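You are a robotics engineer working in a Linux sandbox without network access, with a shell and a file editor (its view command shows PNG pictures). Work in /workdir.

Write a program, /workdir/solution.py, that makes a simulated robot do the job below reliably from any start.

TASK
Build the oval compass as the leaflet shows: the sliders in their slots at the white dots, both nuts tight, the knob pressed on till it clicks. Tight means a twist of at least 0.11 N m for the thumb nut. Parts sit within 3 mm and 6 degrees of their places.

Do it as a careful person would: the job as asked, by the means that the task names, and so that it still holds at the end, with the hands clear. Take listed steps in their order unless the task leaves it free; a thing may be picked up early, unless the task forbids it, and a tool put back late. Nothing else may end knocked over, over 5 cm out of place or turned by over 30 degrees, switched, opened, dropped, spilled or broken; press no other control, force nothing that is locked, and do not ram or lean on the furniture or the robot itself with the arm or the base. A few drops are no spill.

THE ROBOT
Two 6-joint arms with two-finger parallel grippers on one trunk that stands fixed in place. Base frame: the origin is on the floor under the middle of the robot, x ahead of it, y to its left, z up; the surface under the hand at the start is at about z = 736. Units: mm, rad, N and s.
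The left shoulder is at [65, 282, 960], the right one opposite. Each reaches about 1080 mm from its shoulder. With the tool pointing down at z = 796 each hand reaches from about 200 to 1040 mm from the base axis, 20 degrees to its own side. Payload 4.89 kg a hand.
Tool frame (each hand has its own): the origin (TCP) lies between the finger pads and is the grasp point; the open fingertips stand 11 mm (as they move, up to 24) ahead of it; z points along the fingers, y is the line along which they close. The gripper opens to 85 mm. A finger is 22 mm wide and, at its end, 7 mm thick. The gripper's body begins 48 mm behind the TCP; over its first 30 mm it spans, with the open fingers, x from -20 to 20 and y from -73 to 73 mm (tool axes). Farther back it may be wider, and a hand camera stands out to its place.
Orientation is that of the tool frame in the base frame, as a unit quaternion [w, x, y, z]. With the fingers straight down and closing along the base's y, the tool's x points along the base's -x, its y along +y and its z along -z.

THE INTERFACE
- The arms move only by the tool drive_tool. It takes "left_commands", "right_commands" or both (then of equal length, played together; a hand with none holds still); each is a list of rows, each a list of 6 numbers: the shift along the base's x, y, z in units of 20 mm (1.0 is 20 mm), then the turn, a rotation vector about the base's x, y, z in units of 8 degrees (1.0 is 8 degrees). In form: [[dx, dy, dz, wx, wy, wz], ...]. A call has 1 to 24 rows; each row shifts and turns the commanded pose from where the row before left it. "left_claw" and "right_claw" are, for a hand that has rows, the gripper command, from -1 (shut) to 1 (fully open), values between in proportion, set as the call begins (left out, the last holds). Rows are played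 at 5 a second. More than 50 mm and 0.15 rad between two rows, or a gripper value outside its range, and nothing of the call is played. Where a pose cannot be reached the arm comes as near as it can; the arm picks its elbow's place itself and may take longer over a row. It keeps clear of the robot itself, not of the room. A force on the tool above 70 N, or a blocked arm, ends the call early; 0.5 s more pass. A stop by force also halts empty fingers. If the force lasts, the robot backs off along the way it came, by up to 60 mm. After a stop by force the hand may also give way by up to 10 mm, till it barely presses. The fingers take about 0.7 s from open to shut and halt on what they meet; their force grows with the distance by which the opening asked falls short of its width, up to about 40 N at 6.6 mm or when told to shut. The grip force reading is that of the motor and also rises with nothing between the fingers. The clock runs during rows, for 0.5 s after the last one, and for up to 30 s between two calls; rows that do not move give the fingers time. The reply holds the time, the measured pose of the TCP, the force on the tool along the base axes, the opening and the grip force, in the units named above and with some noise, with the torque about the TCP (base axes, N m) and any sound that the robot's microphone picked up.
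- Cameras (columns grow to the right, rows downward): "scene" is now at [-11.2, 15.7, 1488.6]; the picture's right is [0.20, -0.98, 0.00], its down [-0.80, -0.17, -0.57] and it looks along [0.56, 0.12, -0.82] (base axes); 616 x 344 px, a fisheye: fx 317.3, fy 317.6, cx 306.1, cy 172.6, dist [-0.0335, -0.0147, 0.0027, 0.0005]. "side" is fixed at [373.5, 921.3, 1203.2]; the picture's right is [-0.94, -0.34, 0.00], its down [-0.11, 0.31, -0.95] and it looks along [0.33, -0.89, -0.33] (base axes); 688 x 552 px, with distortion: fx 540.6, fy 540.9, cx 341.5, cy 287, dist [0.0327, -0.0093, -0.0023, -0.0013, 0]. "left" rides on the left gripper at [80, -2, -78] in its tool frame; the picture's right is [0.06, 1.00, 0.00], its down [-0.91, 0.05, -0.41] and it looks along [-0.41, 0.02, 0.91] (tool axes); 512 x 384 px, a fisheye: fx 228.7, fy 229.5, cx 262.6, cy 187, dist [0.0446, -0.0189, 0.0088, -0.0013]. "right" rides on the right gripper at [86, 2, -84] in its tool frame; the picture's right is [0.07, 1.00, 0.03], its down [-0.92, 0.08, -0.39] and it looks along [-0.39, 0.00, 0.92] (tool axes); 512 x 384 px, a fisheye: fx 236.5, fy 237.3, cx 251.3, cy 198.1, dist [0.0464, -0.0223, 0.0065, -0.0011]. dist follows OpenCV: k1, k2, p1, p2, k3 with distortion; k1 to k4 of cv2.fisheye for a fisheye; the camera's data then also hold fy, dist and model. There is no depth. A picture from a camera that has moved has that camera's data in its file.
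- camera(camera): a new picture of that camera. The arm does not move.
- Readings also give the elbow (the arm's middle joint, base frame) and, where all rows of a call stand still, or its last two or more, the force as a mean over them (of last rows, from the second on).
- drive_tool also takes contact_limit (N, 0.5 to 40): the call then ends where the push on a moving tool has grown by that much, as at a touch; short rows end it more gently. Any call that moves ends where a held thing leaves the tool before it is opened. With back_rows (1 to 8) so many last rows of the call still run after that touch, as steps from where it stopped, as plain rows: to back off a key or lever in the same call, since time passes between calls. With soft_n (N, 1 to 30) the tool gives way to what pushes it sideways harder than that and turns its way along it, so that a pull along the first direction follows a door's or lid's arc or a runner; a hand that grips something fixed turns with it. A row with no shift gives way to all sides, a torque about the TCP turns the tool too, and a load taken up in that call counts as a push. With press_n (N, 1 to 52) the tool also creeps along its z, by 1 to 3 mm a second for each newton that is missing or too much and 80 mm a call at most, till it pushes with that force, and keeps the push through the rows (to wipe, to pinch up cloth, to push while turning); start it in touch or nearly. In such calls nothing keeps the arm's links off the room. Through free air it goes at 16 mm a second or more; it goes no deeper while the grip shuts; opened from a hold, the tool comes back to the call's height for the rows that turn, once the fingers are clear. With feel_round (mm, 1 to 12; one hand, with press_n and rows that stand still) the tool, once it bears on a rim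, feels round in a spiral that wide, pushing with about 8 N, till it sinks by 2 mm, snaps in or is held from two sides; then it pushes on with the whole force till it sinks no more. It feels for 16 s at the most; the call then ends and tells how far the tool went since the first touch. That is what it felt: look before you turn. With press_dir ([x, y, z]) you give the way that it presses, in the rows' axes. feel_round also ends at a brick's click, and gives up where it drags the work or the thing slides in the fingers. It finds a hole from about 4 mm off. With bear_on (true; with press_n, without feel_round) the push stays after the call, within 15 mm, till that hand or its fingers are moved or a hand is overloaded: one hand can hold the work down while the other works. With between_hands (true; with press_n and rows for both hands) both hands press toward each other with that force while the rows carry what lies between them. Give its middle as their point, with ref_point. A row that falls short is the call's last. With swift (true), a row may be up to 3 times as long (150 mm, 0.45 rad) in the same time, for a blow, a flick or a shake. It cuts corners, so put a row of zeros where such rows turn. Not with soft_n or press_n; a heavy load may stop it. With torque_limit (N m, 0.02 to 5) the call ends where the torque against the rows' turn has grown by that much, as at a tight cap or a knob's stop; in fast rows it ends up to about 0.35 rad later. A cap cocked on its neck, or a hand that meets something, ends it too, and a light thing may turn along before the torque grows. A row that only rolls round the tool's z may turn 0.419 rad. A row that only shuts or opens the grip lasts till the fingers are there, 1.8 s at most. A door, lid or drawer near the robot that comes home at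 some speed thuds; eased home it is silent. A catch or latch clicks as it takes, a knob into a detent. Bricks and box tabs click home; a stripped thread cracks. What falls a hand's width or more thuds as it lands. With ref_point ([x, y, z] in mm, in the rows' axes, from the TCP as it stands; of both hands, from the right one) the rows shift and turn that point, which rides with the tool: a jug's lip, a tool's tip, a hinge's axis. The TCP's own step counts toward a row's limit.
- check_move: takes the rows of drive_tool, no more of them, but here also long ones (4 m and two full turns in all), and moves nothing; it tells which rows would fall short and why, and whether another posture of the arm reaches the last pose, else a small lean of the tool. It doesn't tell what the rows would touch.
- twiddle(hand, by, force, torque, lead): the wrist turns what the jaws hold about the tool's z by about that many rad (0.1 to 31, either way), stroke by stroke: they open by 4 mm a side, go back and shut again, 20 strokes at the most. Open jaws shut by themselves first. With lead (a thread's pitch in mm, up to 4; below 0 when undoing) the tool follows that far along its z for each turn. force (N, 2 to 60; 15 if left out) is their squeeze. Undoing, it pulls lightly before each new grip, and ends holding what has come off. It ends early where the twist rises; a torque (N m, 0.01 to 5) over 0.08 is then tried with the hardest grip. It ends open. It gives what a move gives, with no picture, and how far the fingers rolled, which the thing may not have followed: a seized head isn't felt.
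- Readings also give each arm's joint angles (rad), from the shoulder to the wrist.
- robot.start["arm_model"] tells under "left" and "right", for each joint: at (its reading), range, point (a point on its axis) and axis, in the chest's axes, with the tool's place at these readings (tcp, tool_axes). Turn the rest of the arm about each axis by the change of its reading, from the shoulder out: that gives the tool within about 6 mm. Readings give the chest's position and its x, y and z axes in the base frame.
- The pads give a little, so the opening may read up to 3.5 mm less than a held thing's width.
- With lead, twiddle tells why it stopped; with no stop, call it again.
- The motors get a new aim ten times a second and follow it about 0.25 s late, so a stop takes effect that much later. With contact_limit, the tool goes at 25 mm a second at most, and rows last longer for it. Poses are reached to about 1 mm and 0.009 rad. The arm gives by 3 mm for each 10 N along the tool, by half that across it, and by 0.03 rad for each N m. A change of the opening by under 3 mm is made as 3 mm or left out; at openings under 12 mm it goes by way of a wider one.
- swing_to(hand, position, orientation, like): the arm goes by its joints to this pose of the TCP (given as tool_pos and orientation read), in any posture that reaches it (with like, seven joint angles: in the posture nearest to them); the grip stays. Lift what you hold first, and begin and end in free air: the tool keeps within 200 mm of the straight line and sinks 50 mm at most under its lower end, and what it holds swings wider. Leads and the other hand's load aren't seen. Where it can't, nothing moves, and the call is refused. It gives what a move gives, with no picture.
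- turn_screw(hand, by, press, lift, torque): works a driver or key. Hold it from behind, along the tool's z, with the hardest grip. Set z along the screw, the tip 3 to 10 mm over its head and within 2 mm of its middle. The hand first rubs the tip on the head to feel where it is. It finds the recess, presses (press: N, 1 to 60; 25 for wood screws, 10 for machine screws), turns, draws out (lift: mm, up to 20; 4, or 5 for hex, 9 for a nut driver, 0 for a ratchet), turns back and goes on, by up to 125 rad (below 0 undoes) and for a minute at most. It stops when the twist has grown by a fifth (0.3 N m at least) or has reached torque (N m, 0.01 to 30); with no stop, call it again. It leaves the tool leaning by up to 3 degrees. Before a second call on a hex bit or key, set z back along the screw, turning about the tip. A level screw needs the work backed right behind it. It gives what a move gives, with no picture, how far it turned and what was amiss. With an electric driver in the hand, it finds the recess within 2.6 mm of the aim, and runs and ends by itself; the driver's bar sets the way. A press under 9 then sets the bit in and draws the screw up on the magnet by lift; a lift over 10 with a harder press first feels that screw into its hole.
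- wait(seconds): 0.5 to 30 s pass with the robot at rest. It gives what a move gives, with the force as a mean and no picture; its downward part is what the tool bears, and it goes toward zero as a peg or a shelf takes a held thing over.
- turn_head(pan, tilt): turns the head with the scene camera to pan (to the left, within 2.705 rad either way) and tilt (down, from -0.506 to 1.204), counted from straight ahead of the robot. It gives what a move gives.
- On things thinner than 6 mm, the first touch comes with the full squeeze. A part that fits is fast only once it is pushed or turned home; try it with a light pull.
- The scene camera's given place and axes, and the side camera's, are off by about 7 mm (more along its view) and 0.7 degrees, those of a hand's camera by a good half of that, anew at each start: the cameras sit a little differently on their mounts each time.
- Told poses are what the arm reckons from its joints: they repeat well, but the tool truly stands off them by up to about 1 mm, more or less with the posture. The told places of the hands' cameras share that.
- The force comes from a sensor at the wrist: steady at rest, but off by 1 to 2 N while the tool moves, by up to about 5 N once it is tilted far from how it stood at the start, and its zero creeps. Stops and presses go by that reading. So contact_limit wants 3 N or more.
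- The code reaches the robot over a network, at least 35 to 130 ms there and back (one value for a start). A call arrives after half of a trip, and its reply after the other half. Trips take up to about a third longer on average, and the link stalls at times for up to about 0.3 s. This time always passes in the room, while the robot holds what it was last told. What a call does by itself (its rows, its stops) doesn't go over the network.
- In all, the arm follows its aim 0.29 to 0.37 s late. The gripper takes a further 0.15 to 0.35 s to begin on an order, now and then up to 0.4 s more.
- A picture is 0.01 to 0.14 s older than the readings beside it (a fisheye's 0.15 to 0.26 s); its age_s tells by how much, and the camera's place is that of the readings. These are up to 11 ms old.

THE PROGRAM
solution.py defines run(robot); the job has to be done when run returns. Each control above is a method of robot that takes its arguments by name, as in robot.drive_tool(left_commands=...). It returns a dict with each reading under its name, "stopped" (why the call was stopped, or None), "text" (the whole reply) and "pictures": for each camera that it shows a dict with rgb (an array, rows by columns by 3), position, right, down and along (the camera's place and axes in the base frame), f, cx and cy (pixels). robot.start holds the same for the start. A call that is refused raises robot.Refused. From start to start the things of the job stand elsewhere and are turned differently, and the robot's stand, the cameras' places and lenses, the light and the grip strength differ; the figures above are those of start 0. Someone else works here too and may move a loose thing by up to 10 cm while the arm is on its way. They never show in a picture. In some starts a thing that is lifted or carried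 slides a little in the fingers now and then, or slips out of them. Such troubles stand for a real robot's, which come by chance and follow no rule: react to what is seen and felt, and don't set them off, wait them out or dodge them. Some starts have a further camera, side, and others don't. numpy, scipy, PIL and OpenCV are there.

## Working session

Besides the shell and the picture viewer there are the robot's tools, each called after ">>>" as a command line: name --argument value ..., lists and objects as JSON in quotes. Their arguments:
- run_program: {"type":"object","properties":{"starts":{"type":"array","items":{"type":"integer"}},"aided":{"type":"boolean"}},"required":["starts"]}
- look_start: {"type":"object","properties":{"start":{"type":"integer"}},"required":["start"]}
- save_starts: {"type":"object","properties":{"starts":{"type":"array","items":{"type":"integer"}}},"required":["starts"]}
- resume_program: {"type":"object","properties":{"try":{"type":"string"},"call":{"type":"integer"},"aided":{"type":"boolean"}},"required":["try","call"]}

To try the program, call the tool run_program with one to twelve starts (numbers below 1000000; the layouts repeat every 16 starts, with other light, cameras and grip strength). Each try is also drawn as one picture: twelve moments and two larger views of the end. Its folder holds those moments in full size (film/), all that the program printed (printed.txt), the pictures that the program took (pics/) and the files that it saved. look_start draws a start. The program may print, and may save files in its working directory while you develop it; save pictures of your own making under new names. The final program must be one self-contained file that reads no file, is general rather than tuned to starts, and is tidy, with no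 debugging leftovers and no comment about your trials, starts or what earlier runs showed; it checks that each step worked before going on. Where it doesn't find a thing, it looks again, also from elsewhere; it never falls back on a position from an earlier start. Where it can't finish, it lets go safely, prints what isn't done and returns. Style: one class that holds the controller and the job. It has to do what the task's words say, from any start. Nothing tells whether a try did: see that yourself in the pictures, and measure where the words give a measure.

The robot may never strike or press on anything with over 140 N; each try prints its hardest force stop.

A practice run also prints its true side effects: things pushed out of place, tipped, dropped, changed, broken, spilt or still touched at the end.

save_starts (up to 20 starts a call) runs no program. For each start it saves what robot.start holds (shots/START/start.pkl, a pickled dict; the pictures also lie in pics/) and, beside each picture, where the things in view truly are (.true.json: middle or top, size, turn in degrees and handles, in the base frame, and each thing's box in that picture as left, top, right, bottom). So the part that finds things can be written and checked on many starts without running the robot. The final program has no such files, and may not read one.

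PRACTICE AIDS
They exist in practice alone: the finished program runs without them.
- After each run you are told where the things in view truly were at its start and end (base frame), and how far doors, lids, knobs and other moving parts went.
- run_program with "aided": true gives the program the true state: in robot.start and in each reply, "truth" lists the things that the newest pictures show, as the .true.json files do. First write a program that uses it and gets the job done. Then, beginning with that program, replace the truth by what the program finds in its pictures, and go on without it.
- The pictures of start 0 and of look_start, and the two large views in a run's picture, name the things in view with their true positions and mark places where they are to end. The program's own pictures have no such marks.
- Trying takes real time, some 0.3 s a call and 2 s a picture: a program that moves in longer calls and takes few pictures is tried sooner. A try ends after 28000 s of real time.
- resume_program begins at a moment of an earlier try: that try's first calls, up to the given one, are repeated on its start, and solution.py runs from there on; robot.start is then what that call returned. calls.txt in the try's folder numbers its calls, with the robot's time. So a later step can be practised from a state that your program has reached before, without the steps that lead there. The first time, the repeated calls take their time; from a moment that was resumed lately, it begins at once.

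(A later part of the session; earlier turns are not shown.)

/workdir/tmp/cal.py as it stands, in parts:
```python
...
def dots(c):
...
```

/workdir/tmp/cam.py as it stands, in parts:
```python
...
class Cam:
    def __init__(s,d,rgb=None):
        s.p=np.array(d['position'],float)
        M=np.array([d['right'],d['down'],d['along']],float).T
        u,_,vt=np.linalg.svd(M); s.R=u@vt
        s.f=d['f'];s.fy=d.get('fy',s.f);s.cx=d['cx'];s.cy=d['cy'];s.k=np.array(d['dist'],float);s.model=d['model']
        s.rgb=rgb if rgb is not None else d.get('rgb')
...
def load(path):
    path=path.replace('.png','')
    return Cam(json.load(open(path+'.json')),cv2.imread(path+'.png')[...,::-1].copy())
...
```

View /workdir/tmp/a.png

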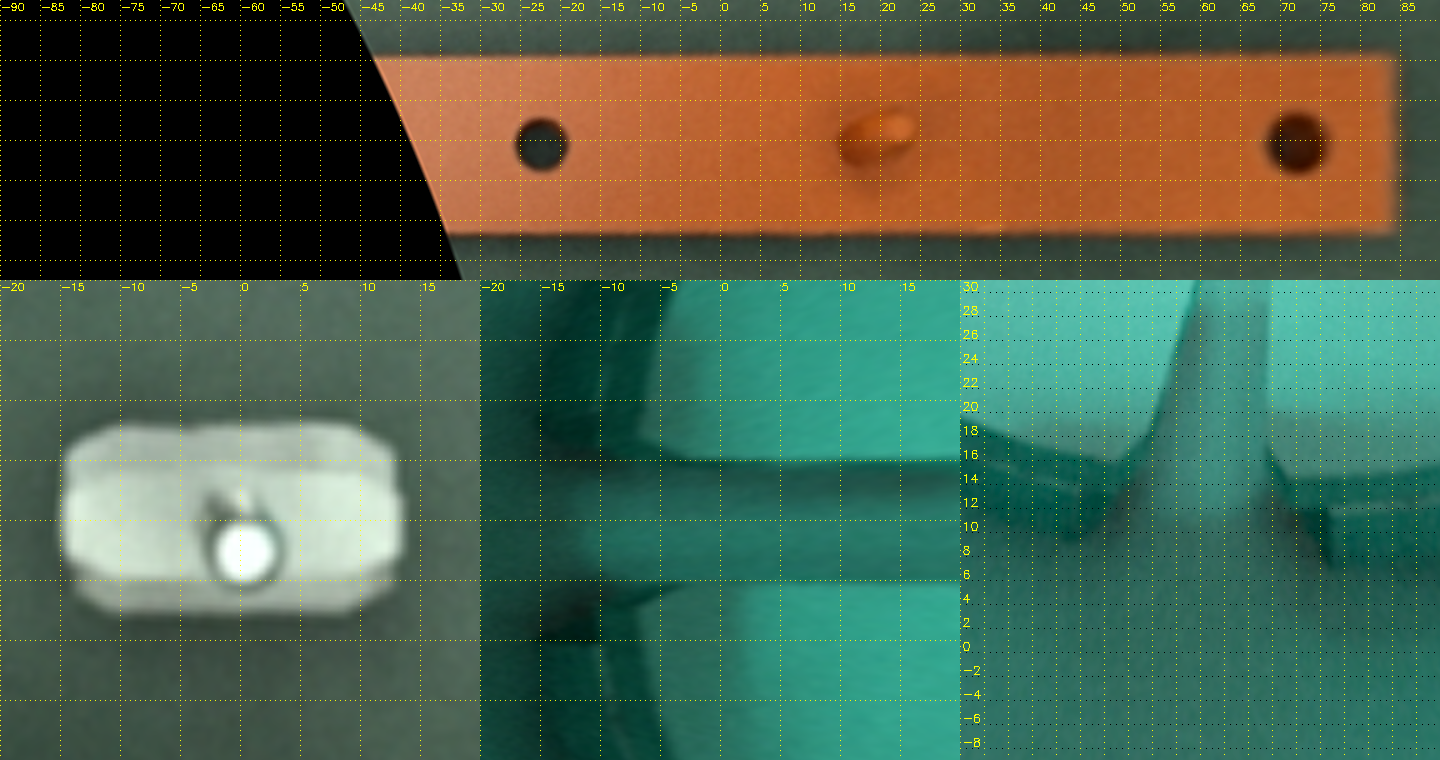

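```bash
cd /workdir; mkdir -p src; cat > src/a_geometry.py <<'E'
"""Builds the oval compass: disc, two sliders, drawing arm, two nuts, knob and pencil.

Lengths are in mm and poses are 4 x 4 matrices. The parts' shapes are given for a kit of
scale 1; the scale of the kit at hand is measured on the disc's white dots.
"""
from types import SimpleNamespace

import cv2
import numpy as np
from scipy import ndimage
from scipy.optimize import least_squares
from scipy.spatial import cKDTree
from scipy.spatial.transform import Rotation

HANDS = ("left", "right")
SIDE = {"left": 1.0, "right": -1.0}
X, Y, Z = np.eye(3)
DOWN = np.diag([-1.0, 1.0, -1.0, 1.0])


# ---------------------------------------------------------------- geometry

def shift(*offset):
    pose = np.eye(4)
    pose[:3, 3] = np.hstack(offset)
    return pose


def spin(rotation_vector):
    pose = np.eye(4)
    pose[:3, :3] = cv2.Rodrigues(np.asarray(rotation_vector, float))[0]
    return pose


def turn(axis, degrees):
    return spin(axis * np.radians(degrees))


def carry(pose, points):
    return np.asarray(points, float) @ pose[:3, :3].T + pose[:3, 3]


def length(vectors):
    return np.linalg.norm(vectors, axis=-1)


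def unit(vectors):
    return vectors / (length(vectors)[..., None] + 1e-12)


def wrap(degrees, period=360.0):
    return (degrees + period / 2) % period - period / 2


def heading(vector):
    return np.degrees(np.arctan2(vector[1], vector[0]))


def angle_between(u, v):
    return np.degrees(np.arccos(np.clip(np.sum(unit(u) * unit(v), axis=-1), -1, 1)))


def level(pose):
    """The pose with its place and heading kept and its lean taken out."""
    return shift(pose[:3, 3]) @ turn(Z, heading(pose[:3, 0]))


def circle(radius, z, x=0.0, count=32):
    angles = np.arange(count) * 2 * np.pi / count
    return np.c_[x + radius * np.cos(angles), radius * np.sin(angles), np.full(count, z)]


def turned(*profile, x=0.0):
    """A convex body of revolution, from (radius, height) pairs."""
    return np.vstack([circle(radius, z, x) for radius, z in profile])


def block(quarter, low, high):
    """A convex prism, from the corners of one quarter of its outline."""
    return np.array([(sx * x, sy * y, z) for x, y in quarter
                     for sx in (-1, 1) for sy in (-1, 1) for z in (low, high)], float)


# ---------------------------------------------------------------- the kit and the gripper

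DISC_RADIUS, PLATFORM_RADIUS, SLOT_FLOOR, DISC_TOP = 78.0, 55.5, 8.0, 16.0
DOTS = np.array([(-14, -40, DISC_TOP), (14, -40, DISC_TOP),
                 (30, -14, DISC_TOP), (30, 14, DISC_TOP)])
NECK_TOP, STUD_TOP, ARM_TOP, PIN_TOP = 8.5, 28.5, 6.0, 17.0
NUT_TOP, KNOB_TOP, COLLAR_FOOT, PENCIL_IN_HOLDER = 14.0, 24.0, 21.0, 14.5
STUD_HOLES, PIN, PENCIL_HOLE = (-72.5, -22.5), 17.5, 72.5

# Places on the disc. A slider's x points out of its slot.
SLIDER_SEATS = (shift(0, -40, SLOT_FLOOR) @ turn(Z, -90), shift(30, 0, SLOT_FLOOR))
ARM_SEAT = (shift(0, -40, SLOT_FLOOR + NECK_TOP) @ turn(Z, heading((30, 40)))
            @ shift(-STUD_HOLES[0], 0, 0))

# Each part is a union of convex bodies; its origin is the middle of its underside.
BODIES = {
    "disc": [np.vstack([circle(DISC_RADIUS, z, count=96) for z in (0, SLOT_FLOOR)])],
    "slider": [block([(14, 6), (10, 8)], 0, 4.2), block([(14, 2.6), (10, 4.6)], 4.2, NECK_TOP),
               turned((3, NECK_TOP), (3, 27), (1.9, STUD_TOP))],
    "arm": [block([(84.5, 11)], 0, ARM_TOP), turned((3, ARM_TOP), (3, 15.5), (1.8, PIN_TOP), x=PIN)],
    "nut": [turned((7, 0), (7, 4)), turned((12.3, 4), (12.3, NUT_TOP))],
    "knob": [turned((9, 0), (9, 21), (5.5, KNOB_TOP))],
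    "pencil": [turned((3.5, 33), (3.5, 76)), turned((7.6, COLLAR_FOOT), (7.6, 33)),
               turned((0.3, 0), (3.5, 12), (3.5, COLLAR_FOOT))],
}
# Rims of the holes that show dark in a part's upper face.
HOLES = {
    "arm": [circle(3.4, ARM_TOP, x) for x in STUD_HOLES] + [circle(3.9, ARM_TOP, PENCIL_HOLE)],
    "nut": [circle(3.2, NUT_TOP)],
}
COLOUR = {"disc": "teal", "slider": "light", "arm": "warm", "nut": "dark", "knob": "warm",
          "pencil": "pencil"}
# The ways in which a part can rest on a level top.
RESTS = {
    "slider": [np.eye(4), shift(0, 0, 8.7) @ turn(X, 102), shift(0, 0, 14) @ turn(Y, 90)],
    "arm": [np.eye(4), shift(0, 0, DISC_TOP)],
    "nut": [np.eye(4), shift(0, 0, NUT_TOP) @ turn(Y, 180), shift(0, 0, 12.4) @ turn(Y, 90)],
    "knob": [np.eye(4), shift(0, 0, KNOB_TOP) @ turn(Y, 180), shift(0, 0, 9) @ turn(Y, 90)],
    "pencil": [shift(0, 0, 7.6) @ turn(Y, 90)],
}


def tip_length(gap):
    """How far the fingertips stand ahead of the TCP at this opening."""
    return float(np.interp(gap, (0, 12, 25, 40, 60, 85), (24.2, 24.5, 24.0, 22.6, 18.9, 11.2)))


def gripper_bodies(gap):
    """Fingers, linkages and palm as convex bodies in the tool frame."""
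    inner, tip = gap / 2, tip_length(gap)
    finger = [(11, inner, tip), (11, inner + 7.5, tip), (11, inner + 14, tip - 8),
              (11, inner, tip - 38), (12, inner + 18, tip - 38)]
    linkage = [(14, inner, tip - 38), (14, inner + 22, tip - 38), (14, inner + 42, tip - 50),
               (20, inner, tip - 50), (20, min(inner + 55, 75), -55), (20, 0, -55)]
    bodies = [np.array([(sx * x, sy * y, z) for x, y, z in body for sx in (-1, 1)], float)
              for body in (finger, linkage) for sy in (-1, 1)]
    return bodies + [np.vstack([block([(20, 45)], -78, -48), block([(30, 60)], -80, -70)])]


E
cat > src/b_vision.py <<'E'
# ---------------------------------------------------------------- pictures

def read_picture(picture):
    """A view: the picture's colours, its lens and the camera's pose as it is told."""
    u, _, vt = np.linalg.svd(np.array([picture[k] for k in ("right", "down", "along")], float).T)
    told = shift(picture["position"])
    told[:3, :3] = u @ vt
    rgb = np.asarray(picture["rgb"], np.float32)
    logs = np.log(cv2.GaussianBlur(rgb, (0, 0), 0.7) + 10)
    tint = np.dstack([logs[..., 0] - logs[..., 1], logs[..., 2] - logs[..., 1], logs.mean(2)])
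    return SimpleNamespace(
        rgb=rgb, tint=tint, told=told, pose=told, dist=np.asarray(picture["dist"], float)[:4],
        focal=np.array([picture["f"], picture.get("fy", picture["f"])]),
        centre=np.array([picture["cx"], picture["cy"]]))


def lens_stretch(view, angle):
    return np.polyval(np.r_[view.dist[::-1], 1], angle ** 2)


def project(view, points):
    local = (np.asarray(points, float) - view.pose[:3, 3]) @ view.pose[:3, :3]
    radius = length(local[..., :2]) + 1e-9
    angle = np.arctan2(radius, local[..., 2])
    spread = angle * lens_stretch(view, np.minimum(angle, 1.5)) / radius
    return view.centre + view.focal * local[..., :2] * spread[..., None]


def sight(view, pixels):
    """The directions, in the base frame, in which these pixels look."""
    flat = (np.asarray(pixels, float) - view.centre) / view.focal
    angle = bent = length(flat)
    for _ in range(5):
        angle = bent / lens_stretch(view, angle)
    local = np.concatenate([unit(flat) * np.sin(angle)[..., None], np.cos(angle)[..., None]], -1)
    return local @ view.pose[:3, :3].T


def at_height(view, pixels, z):
    rays, eye = sight(view, pixels), view.pose[:3, 3]
    return eye + rays * ((z - eye[2]) / np.minimum(rays[..., 2], -0.05))[..., None]


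def sample(image, pixels):
    """The image's values at these pixels; zero outside it."""
    pixels = np.asarray(pixels, np.float32)
    count = pixels.size // 2
    rows = np.resize(pixels, (count // 512 + 1, 512, 2))
    values = cv2.remap(np.asarray(image, np.float32), rows, None, cv2.INTER_LINEAR)
    return values.reshape((-1,) + image.shape[2:])[:count].reshape(pixels.shape[:-1] + image.shape[2:])


def grow(mask, pixels):
    """The mask widened by so many pixels, or narrowed where the number is negative."""
    kernel = cv2.getStructuringElement(cv2.MORPH_ELLIPSE, (2 * abs(pixels) + 1,) * 2)
    return (cv2.dilate if pixels > 0 else cv2.erode)(mask.astype(np.uint8), kernel) > 0


def patches(mask, least):
    """The pixels (column, row) of each connected patch of at least this size."""
    count, labels, stats, _ = cv2.connectedComponentsWithStats(mask.astype(np.uint8))
    return [np.argwhere(labels[y:y + h, x:x + w] == i)[:, ::-1] + (x, y)
            for i, (x, y, w, h, area) in enumerate(stats) if i > 0 and area >= least]


def flatten(view, points, towards):
    """A projection about the line of sight to `towards` in which straight lines stay straight."""
    ahead = unit(towards - view.pose[:3, 3])
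    across = unit(np.cross(view.pose[:3, 1], ahead))
    local = (points - view.pose[:3, 3]) @ np.array([across, np.cross(ahead, across), ahead]).T
    return local[:, :2] / np.maximum(local[:, 2:], 1.0)


def rim(view, body):
    """The corners of a convex body that lie on its outline, in order."""
    flat = flatten(view, body, body.mean(0)).astype(np.float32)
    return body[cv2.convexHull(flat * 1000, returnPoints=False)[:, 0]]


def along_loop(corners, spacing):
    """Evenly spaced points of a closed polygon, and its direction at each."""
    closed = np.vstack([corners, corners[:1]])
    steps = np.diff(closed, axis=0)
    way = np.r_[0, np.cumsum(length(steps))]
    marks = np.linspace(0, way[-1], max(int(way[-1] / spacing), 8), endpoint=False) + 1e-3
    side = np.searchsorted(way, marks) - 1
    return closed[side] + unit(steps[side]) * (marks - way[side])[:, None], unit(steps[side])


def draw(view, bodies):
    """The mask of the pixels that these convex bodies cover."""
    mask = np.zeros(view.rgb.shape[:2], np.uint8)
    for body in bodies:
        loop = project(view, along_loop(rim(view, body), 1.5)[0])
        loop += 0.4 * unit(loop.mean(0) - loop)
        cv2.fillPoly(mask, [np.round(loop * 8).astype(np.int32)], 1, shift=3)
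    return mask > 0


def sort_colours(view, table_tint):
    """Sorts the view's pixels by how their colour differs from the table's."""
    red, blue = (view.tint[..., i] - table_tint[i] for i in (0, 1))
    calm_red, calm_blue = (cv2.GaussianBlur(c, (0, 0), 0.9) for c in (red, blue))
    like_table = (np.abs(calm_red + 0.03) < 0.13) & (np.abs(calm_blue) < 0.12) & view.clear
    light = view.tint[..., 2]
    usual = np.median(light[like_table]) if like_table.any() else table_tint[2]
    weight, total = (cv2.blur(cv2.blur(like_table * c, (41, 41)), (41, 41))
                     for c in (np.ones_like(light), light))
    shine = light - (total + 0.02 * usual) / (weight + 0.02)
    grey = (red > -0.1) & (red < 0.45) & (blue > -0.08) & (blue < 0.4) & (red - blue < 0.33)
    pale = grey & ((shine > 0.28) | (shine > 0.08) & ~like_table) & view.clear
    table = like_table & (shine < 0.28) & (shine > -0.6)
    paper = np.zeros_like(pale)
    for patch in patches(pale, 4000):
        paper[patch[:, 1], patch[:, 0]] = True
    ground = np.zeros_like(pale)
    for patch in patches(view.clear & ~grow(paper, 2), 500):
        if table[patch[:, 1], patch[:, 0]].mean() > 0.15:
            ground[patch[:, 1], patch[:, 0]] = True
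    green = (red < -0.12) & (blue < 0.45 * red) & (red + blue < -0.35)
    dark = grey & ((shine < -0.6) | (shine < 0.08) & (calm_red + calm_blue > 0.17))
    view.warmth = red - np.minimum(blue, 0) * 0.3
    view.shine = shine
    view.masks = {name: mask & ground for name, mask in dict(
        table=table, light=pale, dark=dark, green=green, pencil=green | dark,
        teal=(red < -0.25) & ~green, warm=(view.warmth > 0.28) & ~grey).items()}


def outline(view, bodies, holes, spacing):
    """Points on the outline of a union of convex bodies and on the rims of its holes, with their
    pixels, the outward normals in the picture and which of them belong to a hole."""
    middle = np.vstack(bodies).mean(0)
    rims = [rim(view, body) for body in bodies]
    found = []
    for i, corners in enumerate(rims + holes):
        is_hole = i >= len(rims)
        points, ways = along_loop(corners, 0.8 if is_hole else spacing)
        pixels = project(view, points)
        normals = unit(project(view, points + 0.1 * ways) - pixels)[:, ::-1] * (1, -1)
        normals *= np.sign(np.sum(normals * (pixels - pixels.mean(0)))) * (-1 if is_hole else 1)
        shows = np.ones(len(points), bool)
        flat = flatten(view, points, middle)
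        for other in ([] if is_hole else rims[:i] + rims[i + 1:]):
            fence = flatten(view, other, middle)
            out = unit(np.roll(fence, -1, 0) - fence)[:, ::-1] * (1, -1)
            out *= np.sign(np.sum(out * (fence - fence.mean(0))))
            shows &= (flat @ out.T - np.sum(fence * out, 1)).max(1) > 0.001
        found.append([a[shows] for a in (points, pixels, normals, np.full(len(points), is_hole))])
    return [np.concatenate(column) for column in zip(*found)]


def find_edges(view, pixels, normals, is_hole, inside, clear, reach):
    """How far along each normal the part's true edge lies, and whether one was found there.
    The part's colours are learnt from the pixels `inside`, the background's from around them."""
    weights = np.array([1.0, 1.0, 0.45], np.float32)
    steps = np.arange(-reach - 2.5, reach + 2.75, 0.5)
    lines = pixels[:, None] + normals[:, None] * steps[:, None]
    tints = sample(view.tint, lines)
    distances = []
    for region in (grow(inside, -1), grow(inside, reach + 7) & ~grow(inside, 2)):
        colours = view.tint[region & clear] * weights
        if len(colours) < 12:
            return np.zeros(len(pixels)), np.zeros(len(pixels), bool)
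        colours = colours[np.linspace(0, len(colours) - 1, 300).astype(int)]
        distances.append(cKDTree(colours).query(tints * weights, [10])[0][..., 0] ** 3 + 1e-9)
    likeness = distances[1] / (distances[0] + distances[1])
    likeness[is_hole] = 1.5 * tints[is_hole, :, 2]
    sums = np.cumsum(likeness, 1)
    fall = (sums[:, 4:-6] - sums[:, :-10] - sums[:, 9:-1] + sums[:, 5:-5]) / 4
    best = np.argmax(fall - 0.15 * np.abs(steps[5:-5]) / reach, 1)
    offsets = steps[5:-5][best]
    found = fall[np.arange(len(best)), best] > 0.35
    fine = np.linspace(-2, 2, 9)
    for _ in range(2):
        lines = pixels[:, None] + normals[:, None] * (offsets[:, None] + fine)[..., None]
        colours = sample(view.rgb, lines)
        colours = colours + 2 * (colours @ (0.3, 0.59, 0.11))[..., None]
        change = colours[:, 0] - colours[:, -1]
        share = np.einsum("nkc,nc->nk", colours - colours[:, -1:], change)
        share /= np.sum(change ** 2, 1)[:, None] + 1
        offsets = offsets + np.clip(0.5 * (share.sum(1) - 0.5) - 2, -0.8, 0.8)
    return offsets, found & (sample(clear, lines).min(1) > 0.9)


def fit_pose(views, bodies, pose, slack, holes=(), hidden=(), reaches=(7, 4, 2, 2), pivot=None):
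    """Moves a pose till the bodies' outline lies on the edges in the views.

    `slack` tells how far it may plausibly be off, along (mm) and about (degrees) the axes of
    `pivot`. What the `hidden` bodies cover is left out. Returns the pose and the share of the
    visible outline that has an edge on it."""
    pivot = shift(carry(pose, np.vstack(bodies).mean(0))) if pivot is None else pivot
    slack = np.r_[slack[:3], np.radians(slack[3:])] + 1e-6
    spacing = max(0.8, np.ptp(np.vstack(bodies), axis=0).max() / 70)
    clear = [view.clear & ~grow(draw(view, hidden), 3) for view in views]
    moved, match = np.zeros(6), 0.0
    for reach in reaches:
        placed, rims = [carry(pose, b) for b in bodies], [carry(pose, h) for h in holes]
        slopes, errors, visible = [], [], 0
        for view, open_pixels in zip(views, clear):
            facing = unit(view.pose[:3, 3] - pose[:3, 3]) @ pose[:3, 2] > 0.4 and reach <= 4
            points, pixels, normals, is_hole = outline(view, placed, rims if facing else [], spacing)
            offsets, found = find_edges(view, pixels, normals, is_hole, draw(view, placed),
                                        open_pixels, reach)
            visible += np.sum(found | (sample(grow(open_pixels, -3), pixels) > 0.5))
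            axes = pivot[:3, :3].T
            motions = [a + 0 * points for a in axes] + [np.cross(a, points - pivot[:3, 3]) for a in axes]
            slope = np.sum((project(view, points + 1e-4 * np.array(motions)) - pixels) * normals, 2)
            slopes.append(slope.T[found] / 1e-4)
            errors.append(offsets[found])
        slopes, errors = np.vstack(slopes), np.concatenate(errors)
        if len(errors) < 12:
            return pose, 0.0
        step = np.zeros(6)
        for width in np.geomspace(reach, 0.25 * reach, 6):
            weight = 0.5 / (1 + ((errors - slopes @ step) / width) ** 2) ** 2
            step = np.linalg.solve(slopes.T @ (slopes * weight[:, None]) + np.diag(slack ** -2),
                                   slopes.T @ (errors * weight) - moved / slack ** 2)
        moved += step
        pose = pivot @ shift(step[:3]) @ spin(step[3:]) @ np.linalg.inv(pivot) @ pose
        match = np.sum(np.abs(errors - slopes @ step) < 1.0) / visible
    return pose, match


E
cat > tmp/dev.py <<'E'
import sys,glob,pickle,json,os
src=''.join(open(f).read() for f in sorted(glob.glob('/workdir/src/[a-y]_*.py')))
exec(compile(src,'sol','exec'))
def q2T(p,q):
    T=shift(p);T[:3,:3]=Rotation.from_quat([q[1],q[2],q[3],q[0]]).as_matrix();return T
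def save(name,ims,cols=3):
    ims=list(ims)
    while len(ims)%cols: ims.append(np.zeros_like(ims[0]))
    cv2.imwrite(name,np.vstack([np.hstack(ims[i:i+cols]) for i in range(0,len(ims),cols)])[...,::-1].astype(np.uint8))
PAL=dict(table=(40,70,40),light=(255,255,255),dark=(140,60,200),green=(0,255,0),teal=(0,200,220),warm=(255,130,0))
def classes(v):
    im=np.zeros(v.rgb.shape,np.uint8);im[v.clear]=110
    for k,c in PAL.items(): im[v.masks[k]]=c
    return im
def overlay(v,bodies,pose,holes=(),size=300,half=None):
    placed=[carry(pose,b) for b in bodies]
    _,px,_,_=outline(v,placed,[carry(pose,h) for h in holes],1.0)
    c=(px.min(0)+px.max(0))/2; half=half or np.ptp(px,axis=0).max()/2+10; s=size/2/half
    M=np.array([[s,0,size/2-s*c[0]],[0,s,size/2-s*c[1]]])
    im=v.rgb.copy(); im[grow(v.clear,1)&~v.clear]=(0,0,255)
    im=cv2.warpAffine(im,M,(size,size),flags=cv2.INTER_CUBIC).clip(0,255).astype(np.uint8)
    for p in px*s+M[:,2]: cv2.circle(im,tuple(np.round(p).astype(int)),1,(255,0,255),-1)
    return im[::-1,::-1].copy()
E
cat > tmp/t1.py <<'E'
exec(open('tmp/dev.py').read())
ims=[];info=set()
for s in sorted(map(int,os.listdir('shots'))):
    st=pickle.load(open(f'shots/{s}/start.pkl','rb'))
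    for h in HANDS:
        p=st['pictures'][h]; v=read_picture(p); T=q2T(st[h+'_tool_pos'],st[h+'_orientation'])
        r=length(np.dstack(np.meshgrid(np.arange(512),np.arange(384)))-v.centre)/p['f']
        lim=r[v.rgb.max(2)>40].max()
        info.add((p['model'],p['rgb'].shape))
        if s<5: print(s,h,(np.linalg.inv(T)@v.pose)[:3,3].round(),p['f'],lim.round(2))
        if (s,h) in((0,'left'),(5,'right'),(6,'left'),(8,'right'),(11,'left'),(13,'right')):
            v.clear=(r<1.08)&~grow(draw(v,[carry(T,b) for b in gripper_bodies(85)]),10)
            P=at_height(v,np.dstack(np.meshgrid(np.arange(512),np.arange(384))),740)
            m=v.clear&(np.abs(P[...,0]-680)<200)&(np.abs(P[...,1])<220)
            sort_colours(v,np.median(v.tint[m],0))
            ims.append(np.vstack([v.rgb,classes(v)]))
print(info)
save('tmp/a.png',[cv2.resize(i.astype(np.uint8),None,fx=.8,fy=.8,interpolation=cv2.INTER_AREA) for i in ims])
E
python3 tmp/t1.py
```

```text
0 left [ 80.  -2. -77.] 228.7 1.17
0 right [ 87.   3. -85.] 236.5 1.16
1 left [ 76.   2. -80.] 247.0 1.15
1 right [ 82.   6. -82.] 236.6 1.1
2 left [ 83.  -6. -82.] 242.8 1.2
2 right [ 83.   0. -83.] 239.6 1.19
3 left [ 84.  -3. -82.] 235.9 1.16
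3 right [ 85.  -1. -84.] 233.6 1.17
4 left [ 84.   4. -80.] 240.8 1.17
4 right [ 85.   6. -85.] 231.7 1.19
{('fisheye', (384, 512, 3))}
```

View /workdir/tmp/a.png

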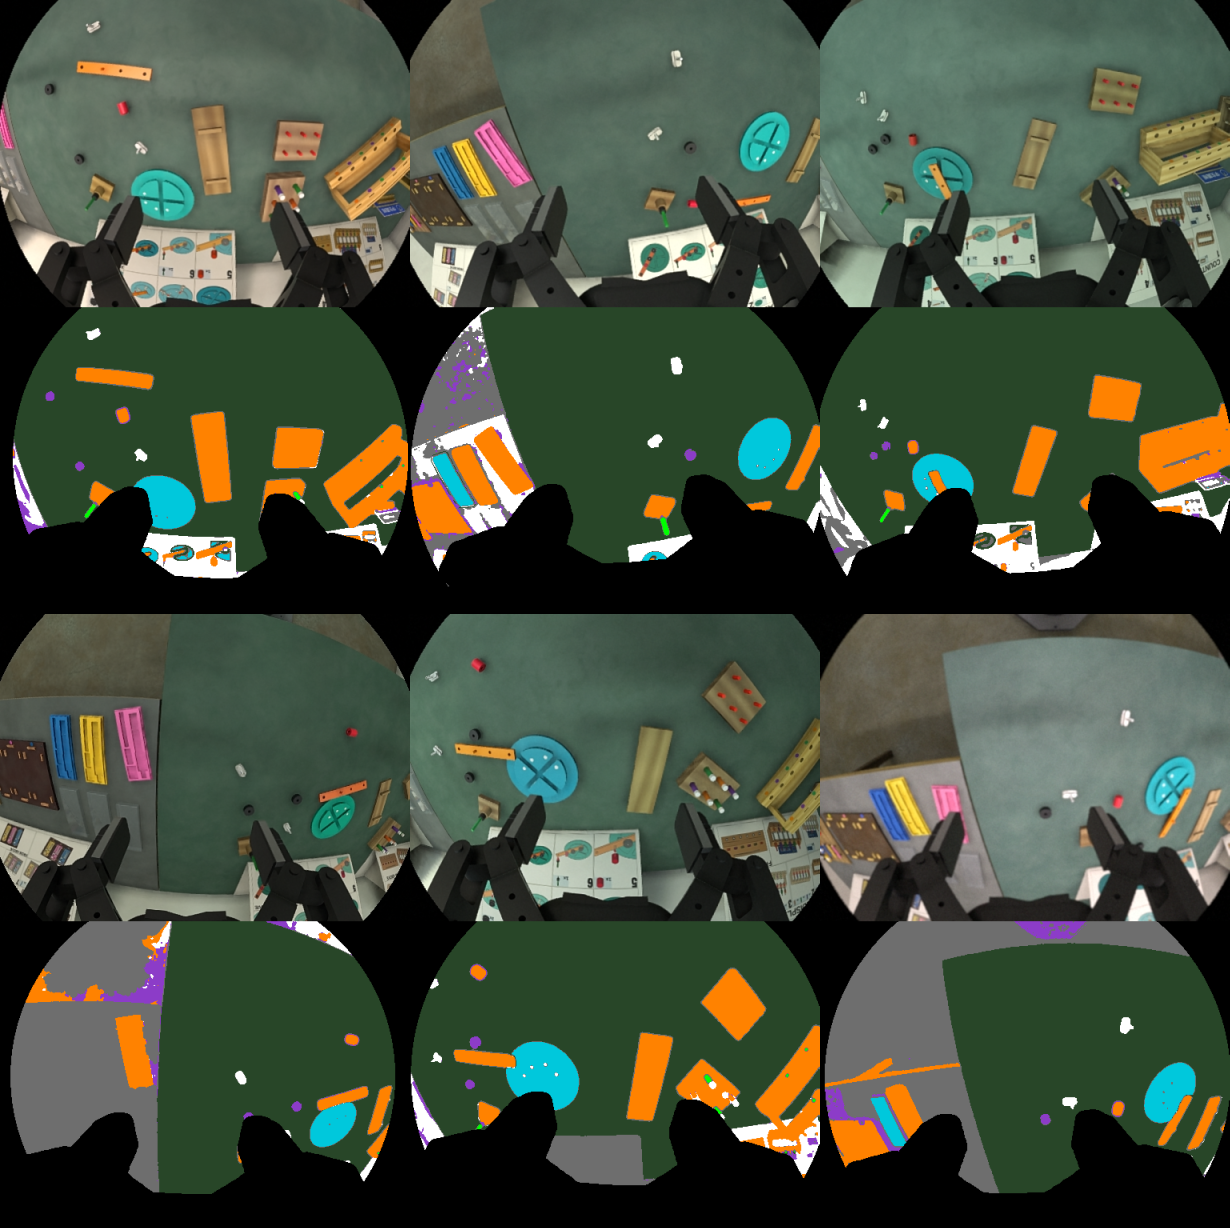

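```bash
cd /workdir; cat > tmp/t2.py <<'E'
exec(open('tmp/dev.py').read())
import time
XX={'left':np.array([2.19,-3.31,5.08,-0.21,0.08,0.02]),'right':np.array([-1.03,2.56,9.44,-0.39,0.2,-0.84])}
st=pickle.load(open('shots/14/start.pkl','rb'))
def L(n,gap=85,d='runs/009_start14'):
    r=pickle.load(open(f'{d}/{n}.pkl','rb'));h=list(r['pictures'])[0]
    v=read_picture(r['pictures'][h]);x=XX[h];v.pose=v.told@shift(x[:3])@spin(x[3:]/100)
    v.tool=v.told@np.linalg.inv(read_picture(st['pictures'][h]).told)@q2T(st[h+'_tool_pos'],st[h+'_orientation'])
    rr=length(np.dstack(np.meshgrid(np.arange(512),np.arange(384)))-v.centre)/v.focal[0]
    v.clear=(rr<1.08)&~grow(draw(v,[carry(v.tool,b) for b in gripper_bodies(gap)]),2)
    return v
ims=[]
def T(name,vs,pose,slack,show=1,bodies=None):
    t=time.time();B=bodies or BODIES[name]
    p,m=fit_pose(vs,B,pose,slack,HOLES.get(name,()))
    print(name,len(vs),p[:3,3].round(2),Rotation.from_matrix(p[:3,:3]).as_euler('ZYX',True).round(2),round(m,2),round(time.time()-t,2))
    if show: ims.append(overlay(vs[0],B,p,HOLES.get(name,())))
s=[L(n) for n in('s0','s1','s2')]
P=shift(665,-71,746)@turn(Z,115)
for v in s: T('slider',[v],P,(9,9,0,0,0,20))
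T('slider',s,P,(9,9,3,0,0,20),0);T('slider',s,P,(9,9,3,5,5,20),0)
k=[L('k0'),L('k1')]
for v in k: T('knob',[v],shift(734,24,746),(9,9,0,0,0,0))
T('knob',k,shift(734,24,746),(9,9,3,0,0,0),0)
k=[L('n0'),L('s2'),L('n1',24.5)]
for v in k: T('nut',[v],shift(632,-125,746),(9,9,0,0,0,0))
T('nut',k[:2],shift(632,-125,746),(9,9,3,0,0,0),0)
k=[L('a0'),L('a1'),L('a2')]
for i,v in enumerate(k): T('arm',[v],shift(877,-9,746),(9,9,0,0,0,5),i==0)
T('arm',k,shift(877,-9,746),(9,9,3,5,5,5),0);T('arm',k[:1],shift(877,-9,746),(9,9,3,5,5,5),0)
P=shift(915,-150,760.5)
T('pencil',[L('p0',25),L('a0')],P,(9,9,3,0,0,0),bodies=BODIES['pencil'][:2])
T('pencil',[L('p1',7.2)],P,(9,9,0,0,0,0),bodies=BODIES['pencil'][:2])
T('pencil',[L('p3',7.2)],shift(600,-20,760.5+115),(9,9,3,3,3,0))
save('tmp/a.png',ims,4)
E
python3 tmp/t2.py
```

```text
slider 1 [664.55 -72.18 746.  ] [120.15   0.    -0.  ] 0.72 0.04
slider 1 [664.69 -72.51 746.  ] [120.21   0.     0.  ] 0.83 0.04
slider 1 [664.63 -72.38 746.  ] [120.56  -0.    -0.  ] 0.97 0.03
slider 3 [664.56 -72.22 745.64] [120.16   0.     0.  ] 0.89 0.12
slider 3 [664.56 -72.3  745.55] [120.16   0.34   0.46] 0.88 0.11
knob 1 [734.66  24.59 746.  ] [-0. -0. -0.] 0.82 0.03
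knob 1 [734.75  24.88 746.  ] [-0.  0.  0.] 0.98 0.03
knob 2 [734.63  24.75 746.07] [-0.  0.  0.] 0.88 0.06
nut 1 [ 632.73 -126.89  746.  ] [ 0.  0. -0.] 0.75 0.04
nut 1 [ 633.37 -126.41  746.  ] [0. 0. 0.] 0.77 0.04
nut 1 [ 632.97 -126.05  746.  ] [ 0. -0.  0.] 0.99 0.04
nut 2 [ 633.24 -126.59  745.7 ] [ 0. -0.  0.] 0.75 0.08
arm 1 [877.06 -10.22 746.  ] [-0.75  0.    0.  ] 0.9 0.06
arm 1 [877.05 -10.5  746.  ] [-0.84  0.    0.  ] 0.99 0.05
arm 1 [876.79 -10.59 746.  ] [-0.81  0.   -0.  ] 0.89 0.05
arm 3 [877.27 -10.32 745.54] [-0.89 -0.06  0.57] 0.91 0.15
arm 1 [878.12  -9.4  743.87] [-1.05 -0.84  3.47] 1.0 0.05
pencil 2 [ 915.15 -150.09  760.29] [-0.  0. -0.] 0.9 0.09
pencil 1 [ 914.9  -150.18  760.5 ] [ 0. -0.  0.] 0.94 0.05
pencil 1 [600.52 -19.78 874.74] [-0.   -0.76  0.51] 0.69 0.04
```

View /workdir/tmp/a.png

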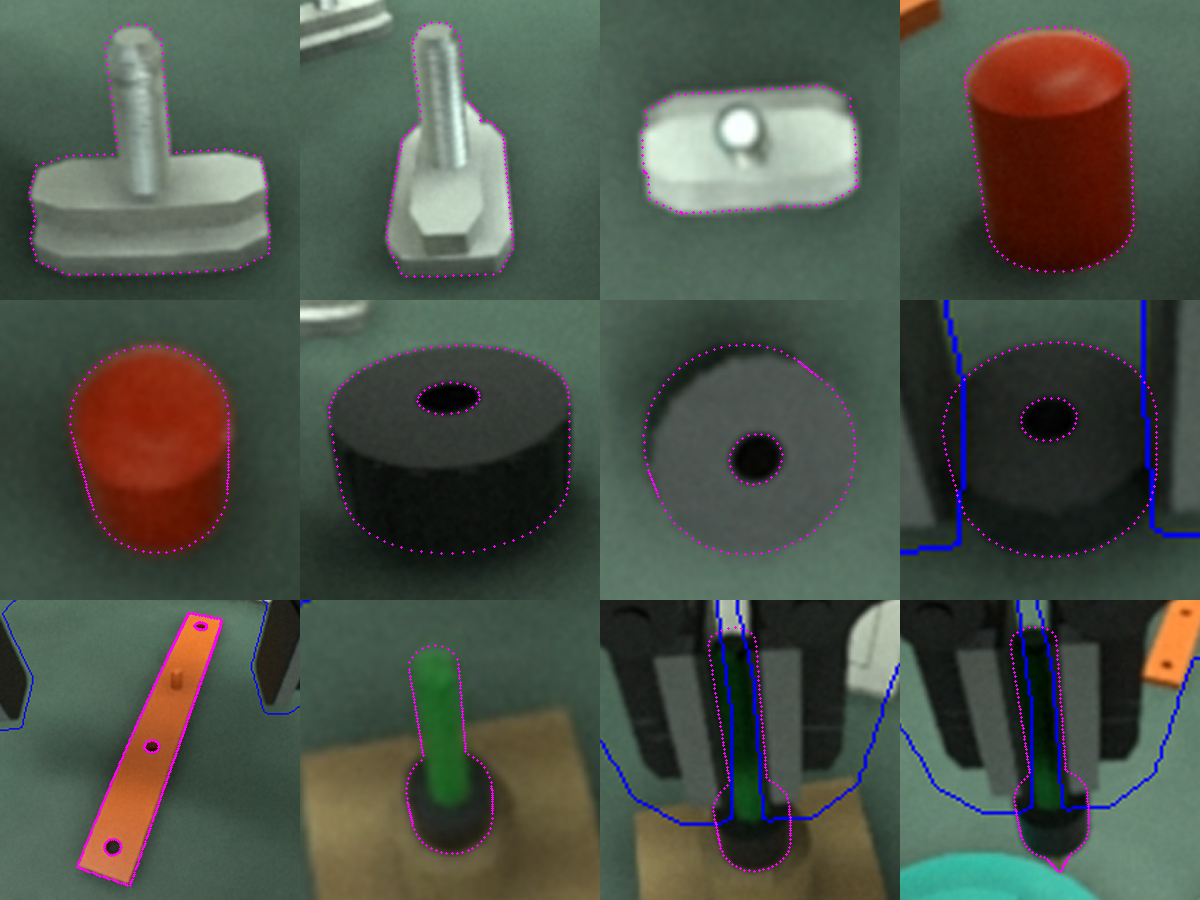

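```bash
cd /workdir; cat > exp_head.py <<'E'
import pickle
XX={'left':np.array([2.19,-3.31,5.08,-0.21,0.08,0.02]),'right':np.array([-1.03,2.56,9.44,-0.39,0.2,-0.84])}
def q2T(p,q):
    T=shift(p);T[:3,:3]=Rotation.from_quat([q[1],q[2],q[3],q[0]]).as_matrix();return T
class C:
    def __init__(s,robot): s.r=robot; s.s=robot.start; s.h='right'
    def pose(s): return q2T(s.s[s.h+'_tool_pos'],s.s[s.h+'_orientation'])
    def rows(s,rows,gap=None,**kw):
        a={s.h+'_commands':[[float(x) for x in r] for r in rows]}
        if gap is not None:a[s.h+'_claw']=gap/42.5-1
        s.s=s.r.drive_tool(**a,**kw)
    def go(s,T,gap=None,step=40,pre=(),**kw):
        P=s.pose(); d=T[:3,3]-P[:3,3]; w=Rotation.from_matrix(T[:3,:3]@P[:3,:3].T).as_rotvec()
        n=max(1,int(np.ceil(max(length(d)/step,length(w)/0.14))))
        rows=list(pre)+[np.r_[d/n/20,np.degrees(w)/n/8]]*n+[-np.array(p) for p in pre]+[[0]*6]*2
        while rows:
            s.rows(rows[:24],gap,**kw); rows=rows[24:]
            if s.s['stopped']: break
    def fine(s,T,gap=None):
        s.go(T,gap); s.go(T,pre=[[0,0,.2,0,0,.2],[0]*6])
    def show(s,tag=''):
        r=s.s;h=s.h
        extra=[l for l in r['text'].split('\n') if not l.startswith(('left','right','chest','head','time','stopped'))]
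        print(tag,r['time'],r[h+'_tool_pos'],round(heading(-s.pose()[:3,0]),1),'F',r[h+'_ft_force'],'M',r[h+'_moment'][2],'gap',r[h+'_finger_gap'],(r['stopped'] or '')[:60],extra or '')
    def view(s):
        r=s.r.camera(camera=s.h); v=read_picture(r['pictures'][s.h]);x=XX[s.h];v.pose=v.told@shift(x[:3])@spin(x[3:]/100)
        rr=length(np.dstack(np.meshgrid(np.arange(512),np.arange(384)))-v.centre)/v.focal[0]
        v.clear=(rr<1.08)&~grow(draw(v,[carry(s.pose(),b) for b in gripper_bodies(s.s[s.h+'_finger_gap'])]),2)
        s.t=r.get('truth',[]); return v
    def truth(s,*names):
        s.view(); print('   T',[(x['name'][:9],x['centre'],x['yaw'],x['tilt']) for x in s.t if x['name'] in names])
    def up(s,z=860):
        P=s.pose();P[2,3]=z;s.go(P)
K=.9943;T0=745.7
def sc(P):
    P=P.copy();P[:3,3]*=K;return P
D=shift(583.39,25.58,T0)@turn(Z,-14.1)
def hand(p,yaw): return shift(p)@shift(0,0,24.3)@turn(Z,yaw)@DOWN
U=lambda z:shift(0,0,z)
E
cat src/a_*.py src/b_*.py exp_head.py > solution.py; cat >> solution.py <<'E'
def run(robot):
    c=C(robot); c.h='left'; c.go(shift(500,380,1000)@DOWN); c.h='right'
    for (x,y,yaw),seat in zip([(664.56,-72.25,120.2),(718,-104,63)],SLIDER_SEATS):
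        c.go(hand((x,y,T0+60),yaw),24)
        P,m=fit_pose([c.view()],[b*K for b in BODIES['slider']],shift(x,y,T0)@turn(Z,yaw),(9,9,0,0,0,9))
        G=hand((0,0,11.5),0)
        c.fine(P@G); c.rows([[0]*6],0); c.show('grip'); G=np.linalg.inv(P)@c.pose(); G=hand((G[0,3],0,G[2,3]),0)
        c.up(); S=D@sc(seat)@turn(Z,180 if seat is SLIDER_SEATS[0] else 0); out=(D@sc(seat))[:3,0]; r0=length(seat[:2,3])
        E=shift(out*(71-r0)*K)@S@G
        c.go(U(50)@E); c.fine(U(3)@E); c.go(U(-2)@E,step=1,contact_limit=3); c.show(f'down {E[2,3]:.1f}')
        Sg=S@G; Sg[2,3]=c.pose()[2,3]
        c.go(Sg,step=3,contact_limit=4); c.show(f'in {Sg[:3,3].round(1)}')
        c.rows([[0]*6],20); c.up(); c.truth('slotted disc','stud slider')
    P=shift(877.2,-10.3,T0)@turn(Z,-.85); G=hand((-15,0,1),0)
    c.go(U(90)@P@G,45); c.fine(P@G); c.rows([[0]*6],0); c.show('grip'); c.up()
    S=D@sc(ARM_SEAT)@G
    c.go(U(70)@S); c.fine(U(23)@S); c.view(); c.go(U(-2)@S,step=2,contact_limit=5); c.show(f'arm {S[:3,3].round(1)}')
    c.rows([[0]*6],35); c.up(); c.truth('slotted disc','stud slider','drawing arm')
    for (x,y),seat,tq in zip([(633.1,-126.4),(789,-124)],SLIDER_SEATS,(0.16,0.3)):
        c.go(hand((x,y,T0+60),40),45)
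        P,m=fit_pose([c.view()],[b*K for b in BODIES['nut']],shift(x,y,T0),(9,9,0,0,0,0),[h*K for h in HOLES['nut']])
        G=hand((0,0,5),40); c.fine(P@G); c.rows([[0]*6],0); c.show('grip'); c.up()
        S=shift((D@sc(seat))[:3,3])@U(28.5*K)@G
        c.go(U(50)@S); c.fine(U(3)@S); c.go(U(-15)@S,step=1,contact_limit=4); c.show(f'nut {S[:3,3].round(1)}')
        for i in range(6):
            c.s=robot.twiddle(hand='right',by=6.3,force=15,torque=tq,lead=1.5); c.show('tw')
            if c.s['stopped'] or 'twist' in c.s['text']: break
        c.up(); c.truth('slotted disc','thumb nut','drawing arm')
E
```

```text
(no output)
```

>>> run_program --starts '[14]' --aided true

```text
start 14: the program ran to its end; ended at 315 s after 73 calls; force stops 0; side effects: none; picture: runs/010_start14/film.png
truly, at the start (base frame, mm): slotted disc middle [583.0, 26.0, 754.0], turned -14.0 degrees; stud slider middle [664.0, -72.0, 760.0], turned 120.0 degrees; stud slider middle [718.0, -104.0, 760.0], turned 63.0 degrees; drawing arm middle [877.0, -10.0, 754.0], turned -1.0 degrees; collared pencil middle [915.0, -150.0, 798.0], turned -62.0 degrees; thumb nut middle [789.0, -124.0, 753.0], turned 100.0 degrees; thumb nut middle [633.0, -126.0, 753.0], turned 60.0 degrees; guide knob middle [735.0, 25.0, 758.0], turned -68.0 degrees; set case middle [654.0, -465.0, 751.0], turned -100.0 degrees; set case middle [649.0, -576.0, 751.0], turned -85.0 degrees; case lid middle [870.0, -508.0, 753.0], turned -81.0 degrees; arm rest middle [803.0, 228.0, 755.0], turned -108.0 degrees; stem cap middle [713.0, 425.0, 773.0], turned -125.0 degrees; stem cap middle [676.0, 450.0, 773.0], turned -125.0 degrees; stem cap middle [733.0, 455.0, 773.0], turned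 -125.0 degrees; stem cap middle [697.0, 480.0, 773.0], turned -125.0 degrees
truly, at the end (base frame, mm): slotted disc middle [583.0, 26.0, 754.0], turned -14.0 degrees; stud slider middle [573.0, -14.0, 776.0], turned 66.0 degrees; stud slider middle [604.0, 12.0, 766.0], turned -14.0 degrees; drawing arm middle [665.0, 5.0, 752.0], turned 50.0 degrees; collared pencil middle [915.0, -150.0, 798.0], turned -62.0 degrees; thumb nut middle [650.0, 15.0, 765.0], turned -134.0 degrees; thumb nut middle [573.0, -14.0, 789.0], turned 49.0 degrees; guide knob middle [735.0, 25.0, 758.0], turned -68.0 degrees; stem cap middle [676.0, 450.0, 773.0], turned -125.0 degrees; arm rest middle [803.0, 228.0, 755.0], turned -108.0 degrees; stem cap middle [713.0, 425.0, 773.0], turned -125.0 degrees; stem cap middle [697.0, 480.0, 773.0], turned -125.0 degrees; stem cap middle [733.0, 455.0, 773.0], turned -125.0 degrees; peg block middle [715.0, 467.0, 758.0], turned -125.0 degrees; stem cap middle [718.0, 509.0, 773.0], turned -125.0 degrees; stem cap middle [754.0, 484.0, 773.0], turned -125.0 degrees
'stud slid', [718.0, -104.0, 760.0], 63.0, 0)]
grip 35.8 [719.4, -102.8, 781.5] 63.1 F [0.3, 0.5, 0.0] M 0.0 gap 5.7  
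down 813.8 46.6 [652.6, 8.3, 811.0] -14.3 F [0.3, 0.7, 0.5] M 0.01 gap 5.7  
in [613.3  18.1 811. ] 50.5 [613.1, 18.0, 811.3] -13.7 F [0.7, -0.2, 0.0] M -0.01 gap 5.7  
   T [('slotted d', [583.0, 26.0, 754.0], -14.0, 0), ('stud slid', [573.0, -14.0, 776.0], 76.0, 0), ('stud slid', [611.0, 21.0, 776.0], -12.0, 0)]
grip 61.6 [862.2, -10.1, 770.5] -1.1 F [0.3, 0.3, -0.2] M 0.01 gap 22.0  
arm [618.   23.  787.4] 71.2 [618.9, 23.4, 814.5] 39.2 F [0.3, 0.2, 2.2] M 0.0 gap 22.0 stopped in row 4 (right hand): the force on the tool changed 
   T [('slotted d', [583.0, 26.0, 754.0], -14.0, 0), ('stud slid', [573.0, -14.0, 776.0], 77.0, 0), ('stud slid', [598.0, 13.0, 766.0], -13.0, 71), ('drawing a', [665.0, 5.0, 752.0], 50.0, 131)]
grip 81.7 [633.2, -126.1, 775.6] 40.2 F [0.3, 0.3, 0.1] M 0.03 gap 24.3  
nut [573.7 -13.  811.3] 90.8 [573.6, -13.3, 812.2] 40.1 F [0.4, 0.7, 0.7] M 0.01 gap 24.3 stopped in row 5 (right hand): the force on the tool changed 
tw 120.2 [573.5, -13.6, 812.6] 39.0 F [-0.3, 0.2, -0.1] M 0.0 gap 37.2  ['fingers rolled: 6.301', 'strokes: 4']
tw 150.1 [573.4, -13.5, 813.0] 38.0 F [0.2, 0.5, 0.1] M 0.0 gap 37.2  ['fingers rolled: 6.301', 'strokes: 4']
tw 180.0 [573.8, -13.0, 814.0] 37.0 F [0.0, 0.6, -0.7] M -0.02 gap 36.1  ['fingers rolled: 6.301', 'strokes: 4']
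tw 209.3 [573.9, -13.5, 814.4] 35.5 F [0.2, 0.6, -0.3] M 0.0 gap 37.2  ['fingers rolled: 6.301', 'strokes: 4']
tw 239.2 [573.2, -13.0, 815.1] 34.8 F [0.2, 0.3, -0.3] M 0.0 gap 36.1  ['fingers rolled: 6.301', 'strokes: 4']
tw 269.1 [574.0, -13.3, 815.6] 34.1 F [0.1, 0.3, 0.1] M 0.02 gap 36.1  ['fingers rolled: 6.301', 'strokes: 4']
   T [('slotted d', [583.0, 26.0, 754.0], -14.0, 0), ('drawing a', [665.0, 5.0, 752.0], 50.0, 131), ('thumb nut', [789.0, -124.0, 753.0], 100.0, 0), ('thumb nut', [573.0, -14.0, 789.0], 49.0, 0)]
grip 278.8 [789.5, -123.7, 775.3] 40.2 F [0.4, 0.7, 0.0] M 0.03 gap 24.7  
nut [612.3  18.3 811.3] 291.1 [612.2, 18.4, 799.5] 39.9 F [0.5, 0.7, 1.4] M 0.01 gap 24.7 stopped in row 19 (right hand): the force on the tool change 
tw 312.8 [612.3, 18.7, 795.4] 60.1 F [0.0, 0.2, 0.5] M 0.0 gap 0.0 the grip shut on nothing ['fingers rolled: 2.793', 'strokes: 2']
   T [('slotted d', [583.0, 26.0, 754.0], -14.0, 0), ('drawing a', [665.0, 5.0, 752.0], 50.0, 131), ('thumb nut', [650.0, 15.0, 765.0], -134.0, 156), ('thumb nut', [573.0, -14.0, 789.0], 49.0, 0)]
```

```bash
cd /workdir; sed -i 's/G=hand((G\[0,3\],0,G\[2,3\]),0)/G=hand((G[0,3],0,G[2,3]-24.3),0); print(P[:3,3].round(2),m)/; s/for i in range(6):/for i in range(4):/; s/by=6.3,force=15,torque=tq,lead=1.5); c.show(.tw.)/by=(6.3 if i==0 else 25),force=15,torque=tq,lead=1.5); c.show("tw"); c.truth("thumb nut")/' solution.py; tail -8 solution.py
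```

```text
        P,m=fit_pose([c.view()],[b*K for b in BODIES['nut']],shift(x,y,T0),(9,9,0,0,0,0),[h*K for h in HOLES['nut']])
        G=hand((0,0,5),40); c.fine(P@G); c.rows([[0]*6],0); c.show('grip'); c.up()
        S=shift((D@sc(seat))[:3,3])@U(28.5*K)@G
        c.go(U(50)@S); c.fine(U(3)@S); c.go(U(-15)@S,step=1,contact_limit=4); c.show(f'nut {S[:3,3].round(1)}')
        for i in range(4):
            c.s=robot.twiddle(hand='right',by=(6.3 if i==0 else 25),force=15,torque=tq,lead=1.5); c.show("tw"); c.truth("thumb nut")
            if c.s['stopped'] or 'twist' in c.s['text']: break
        c.up(); c.truth('slotted disc','thumb nut','drawing arm')
```

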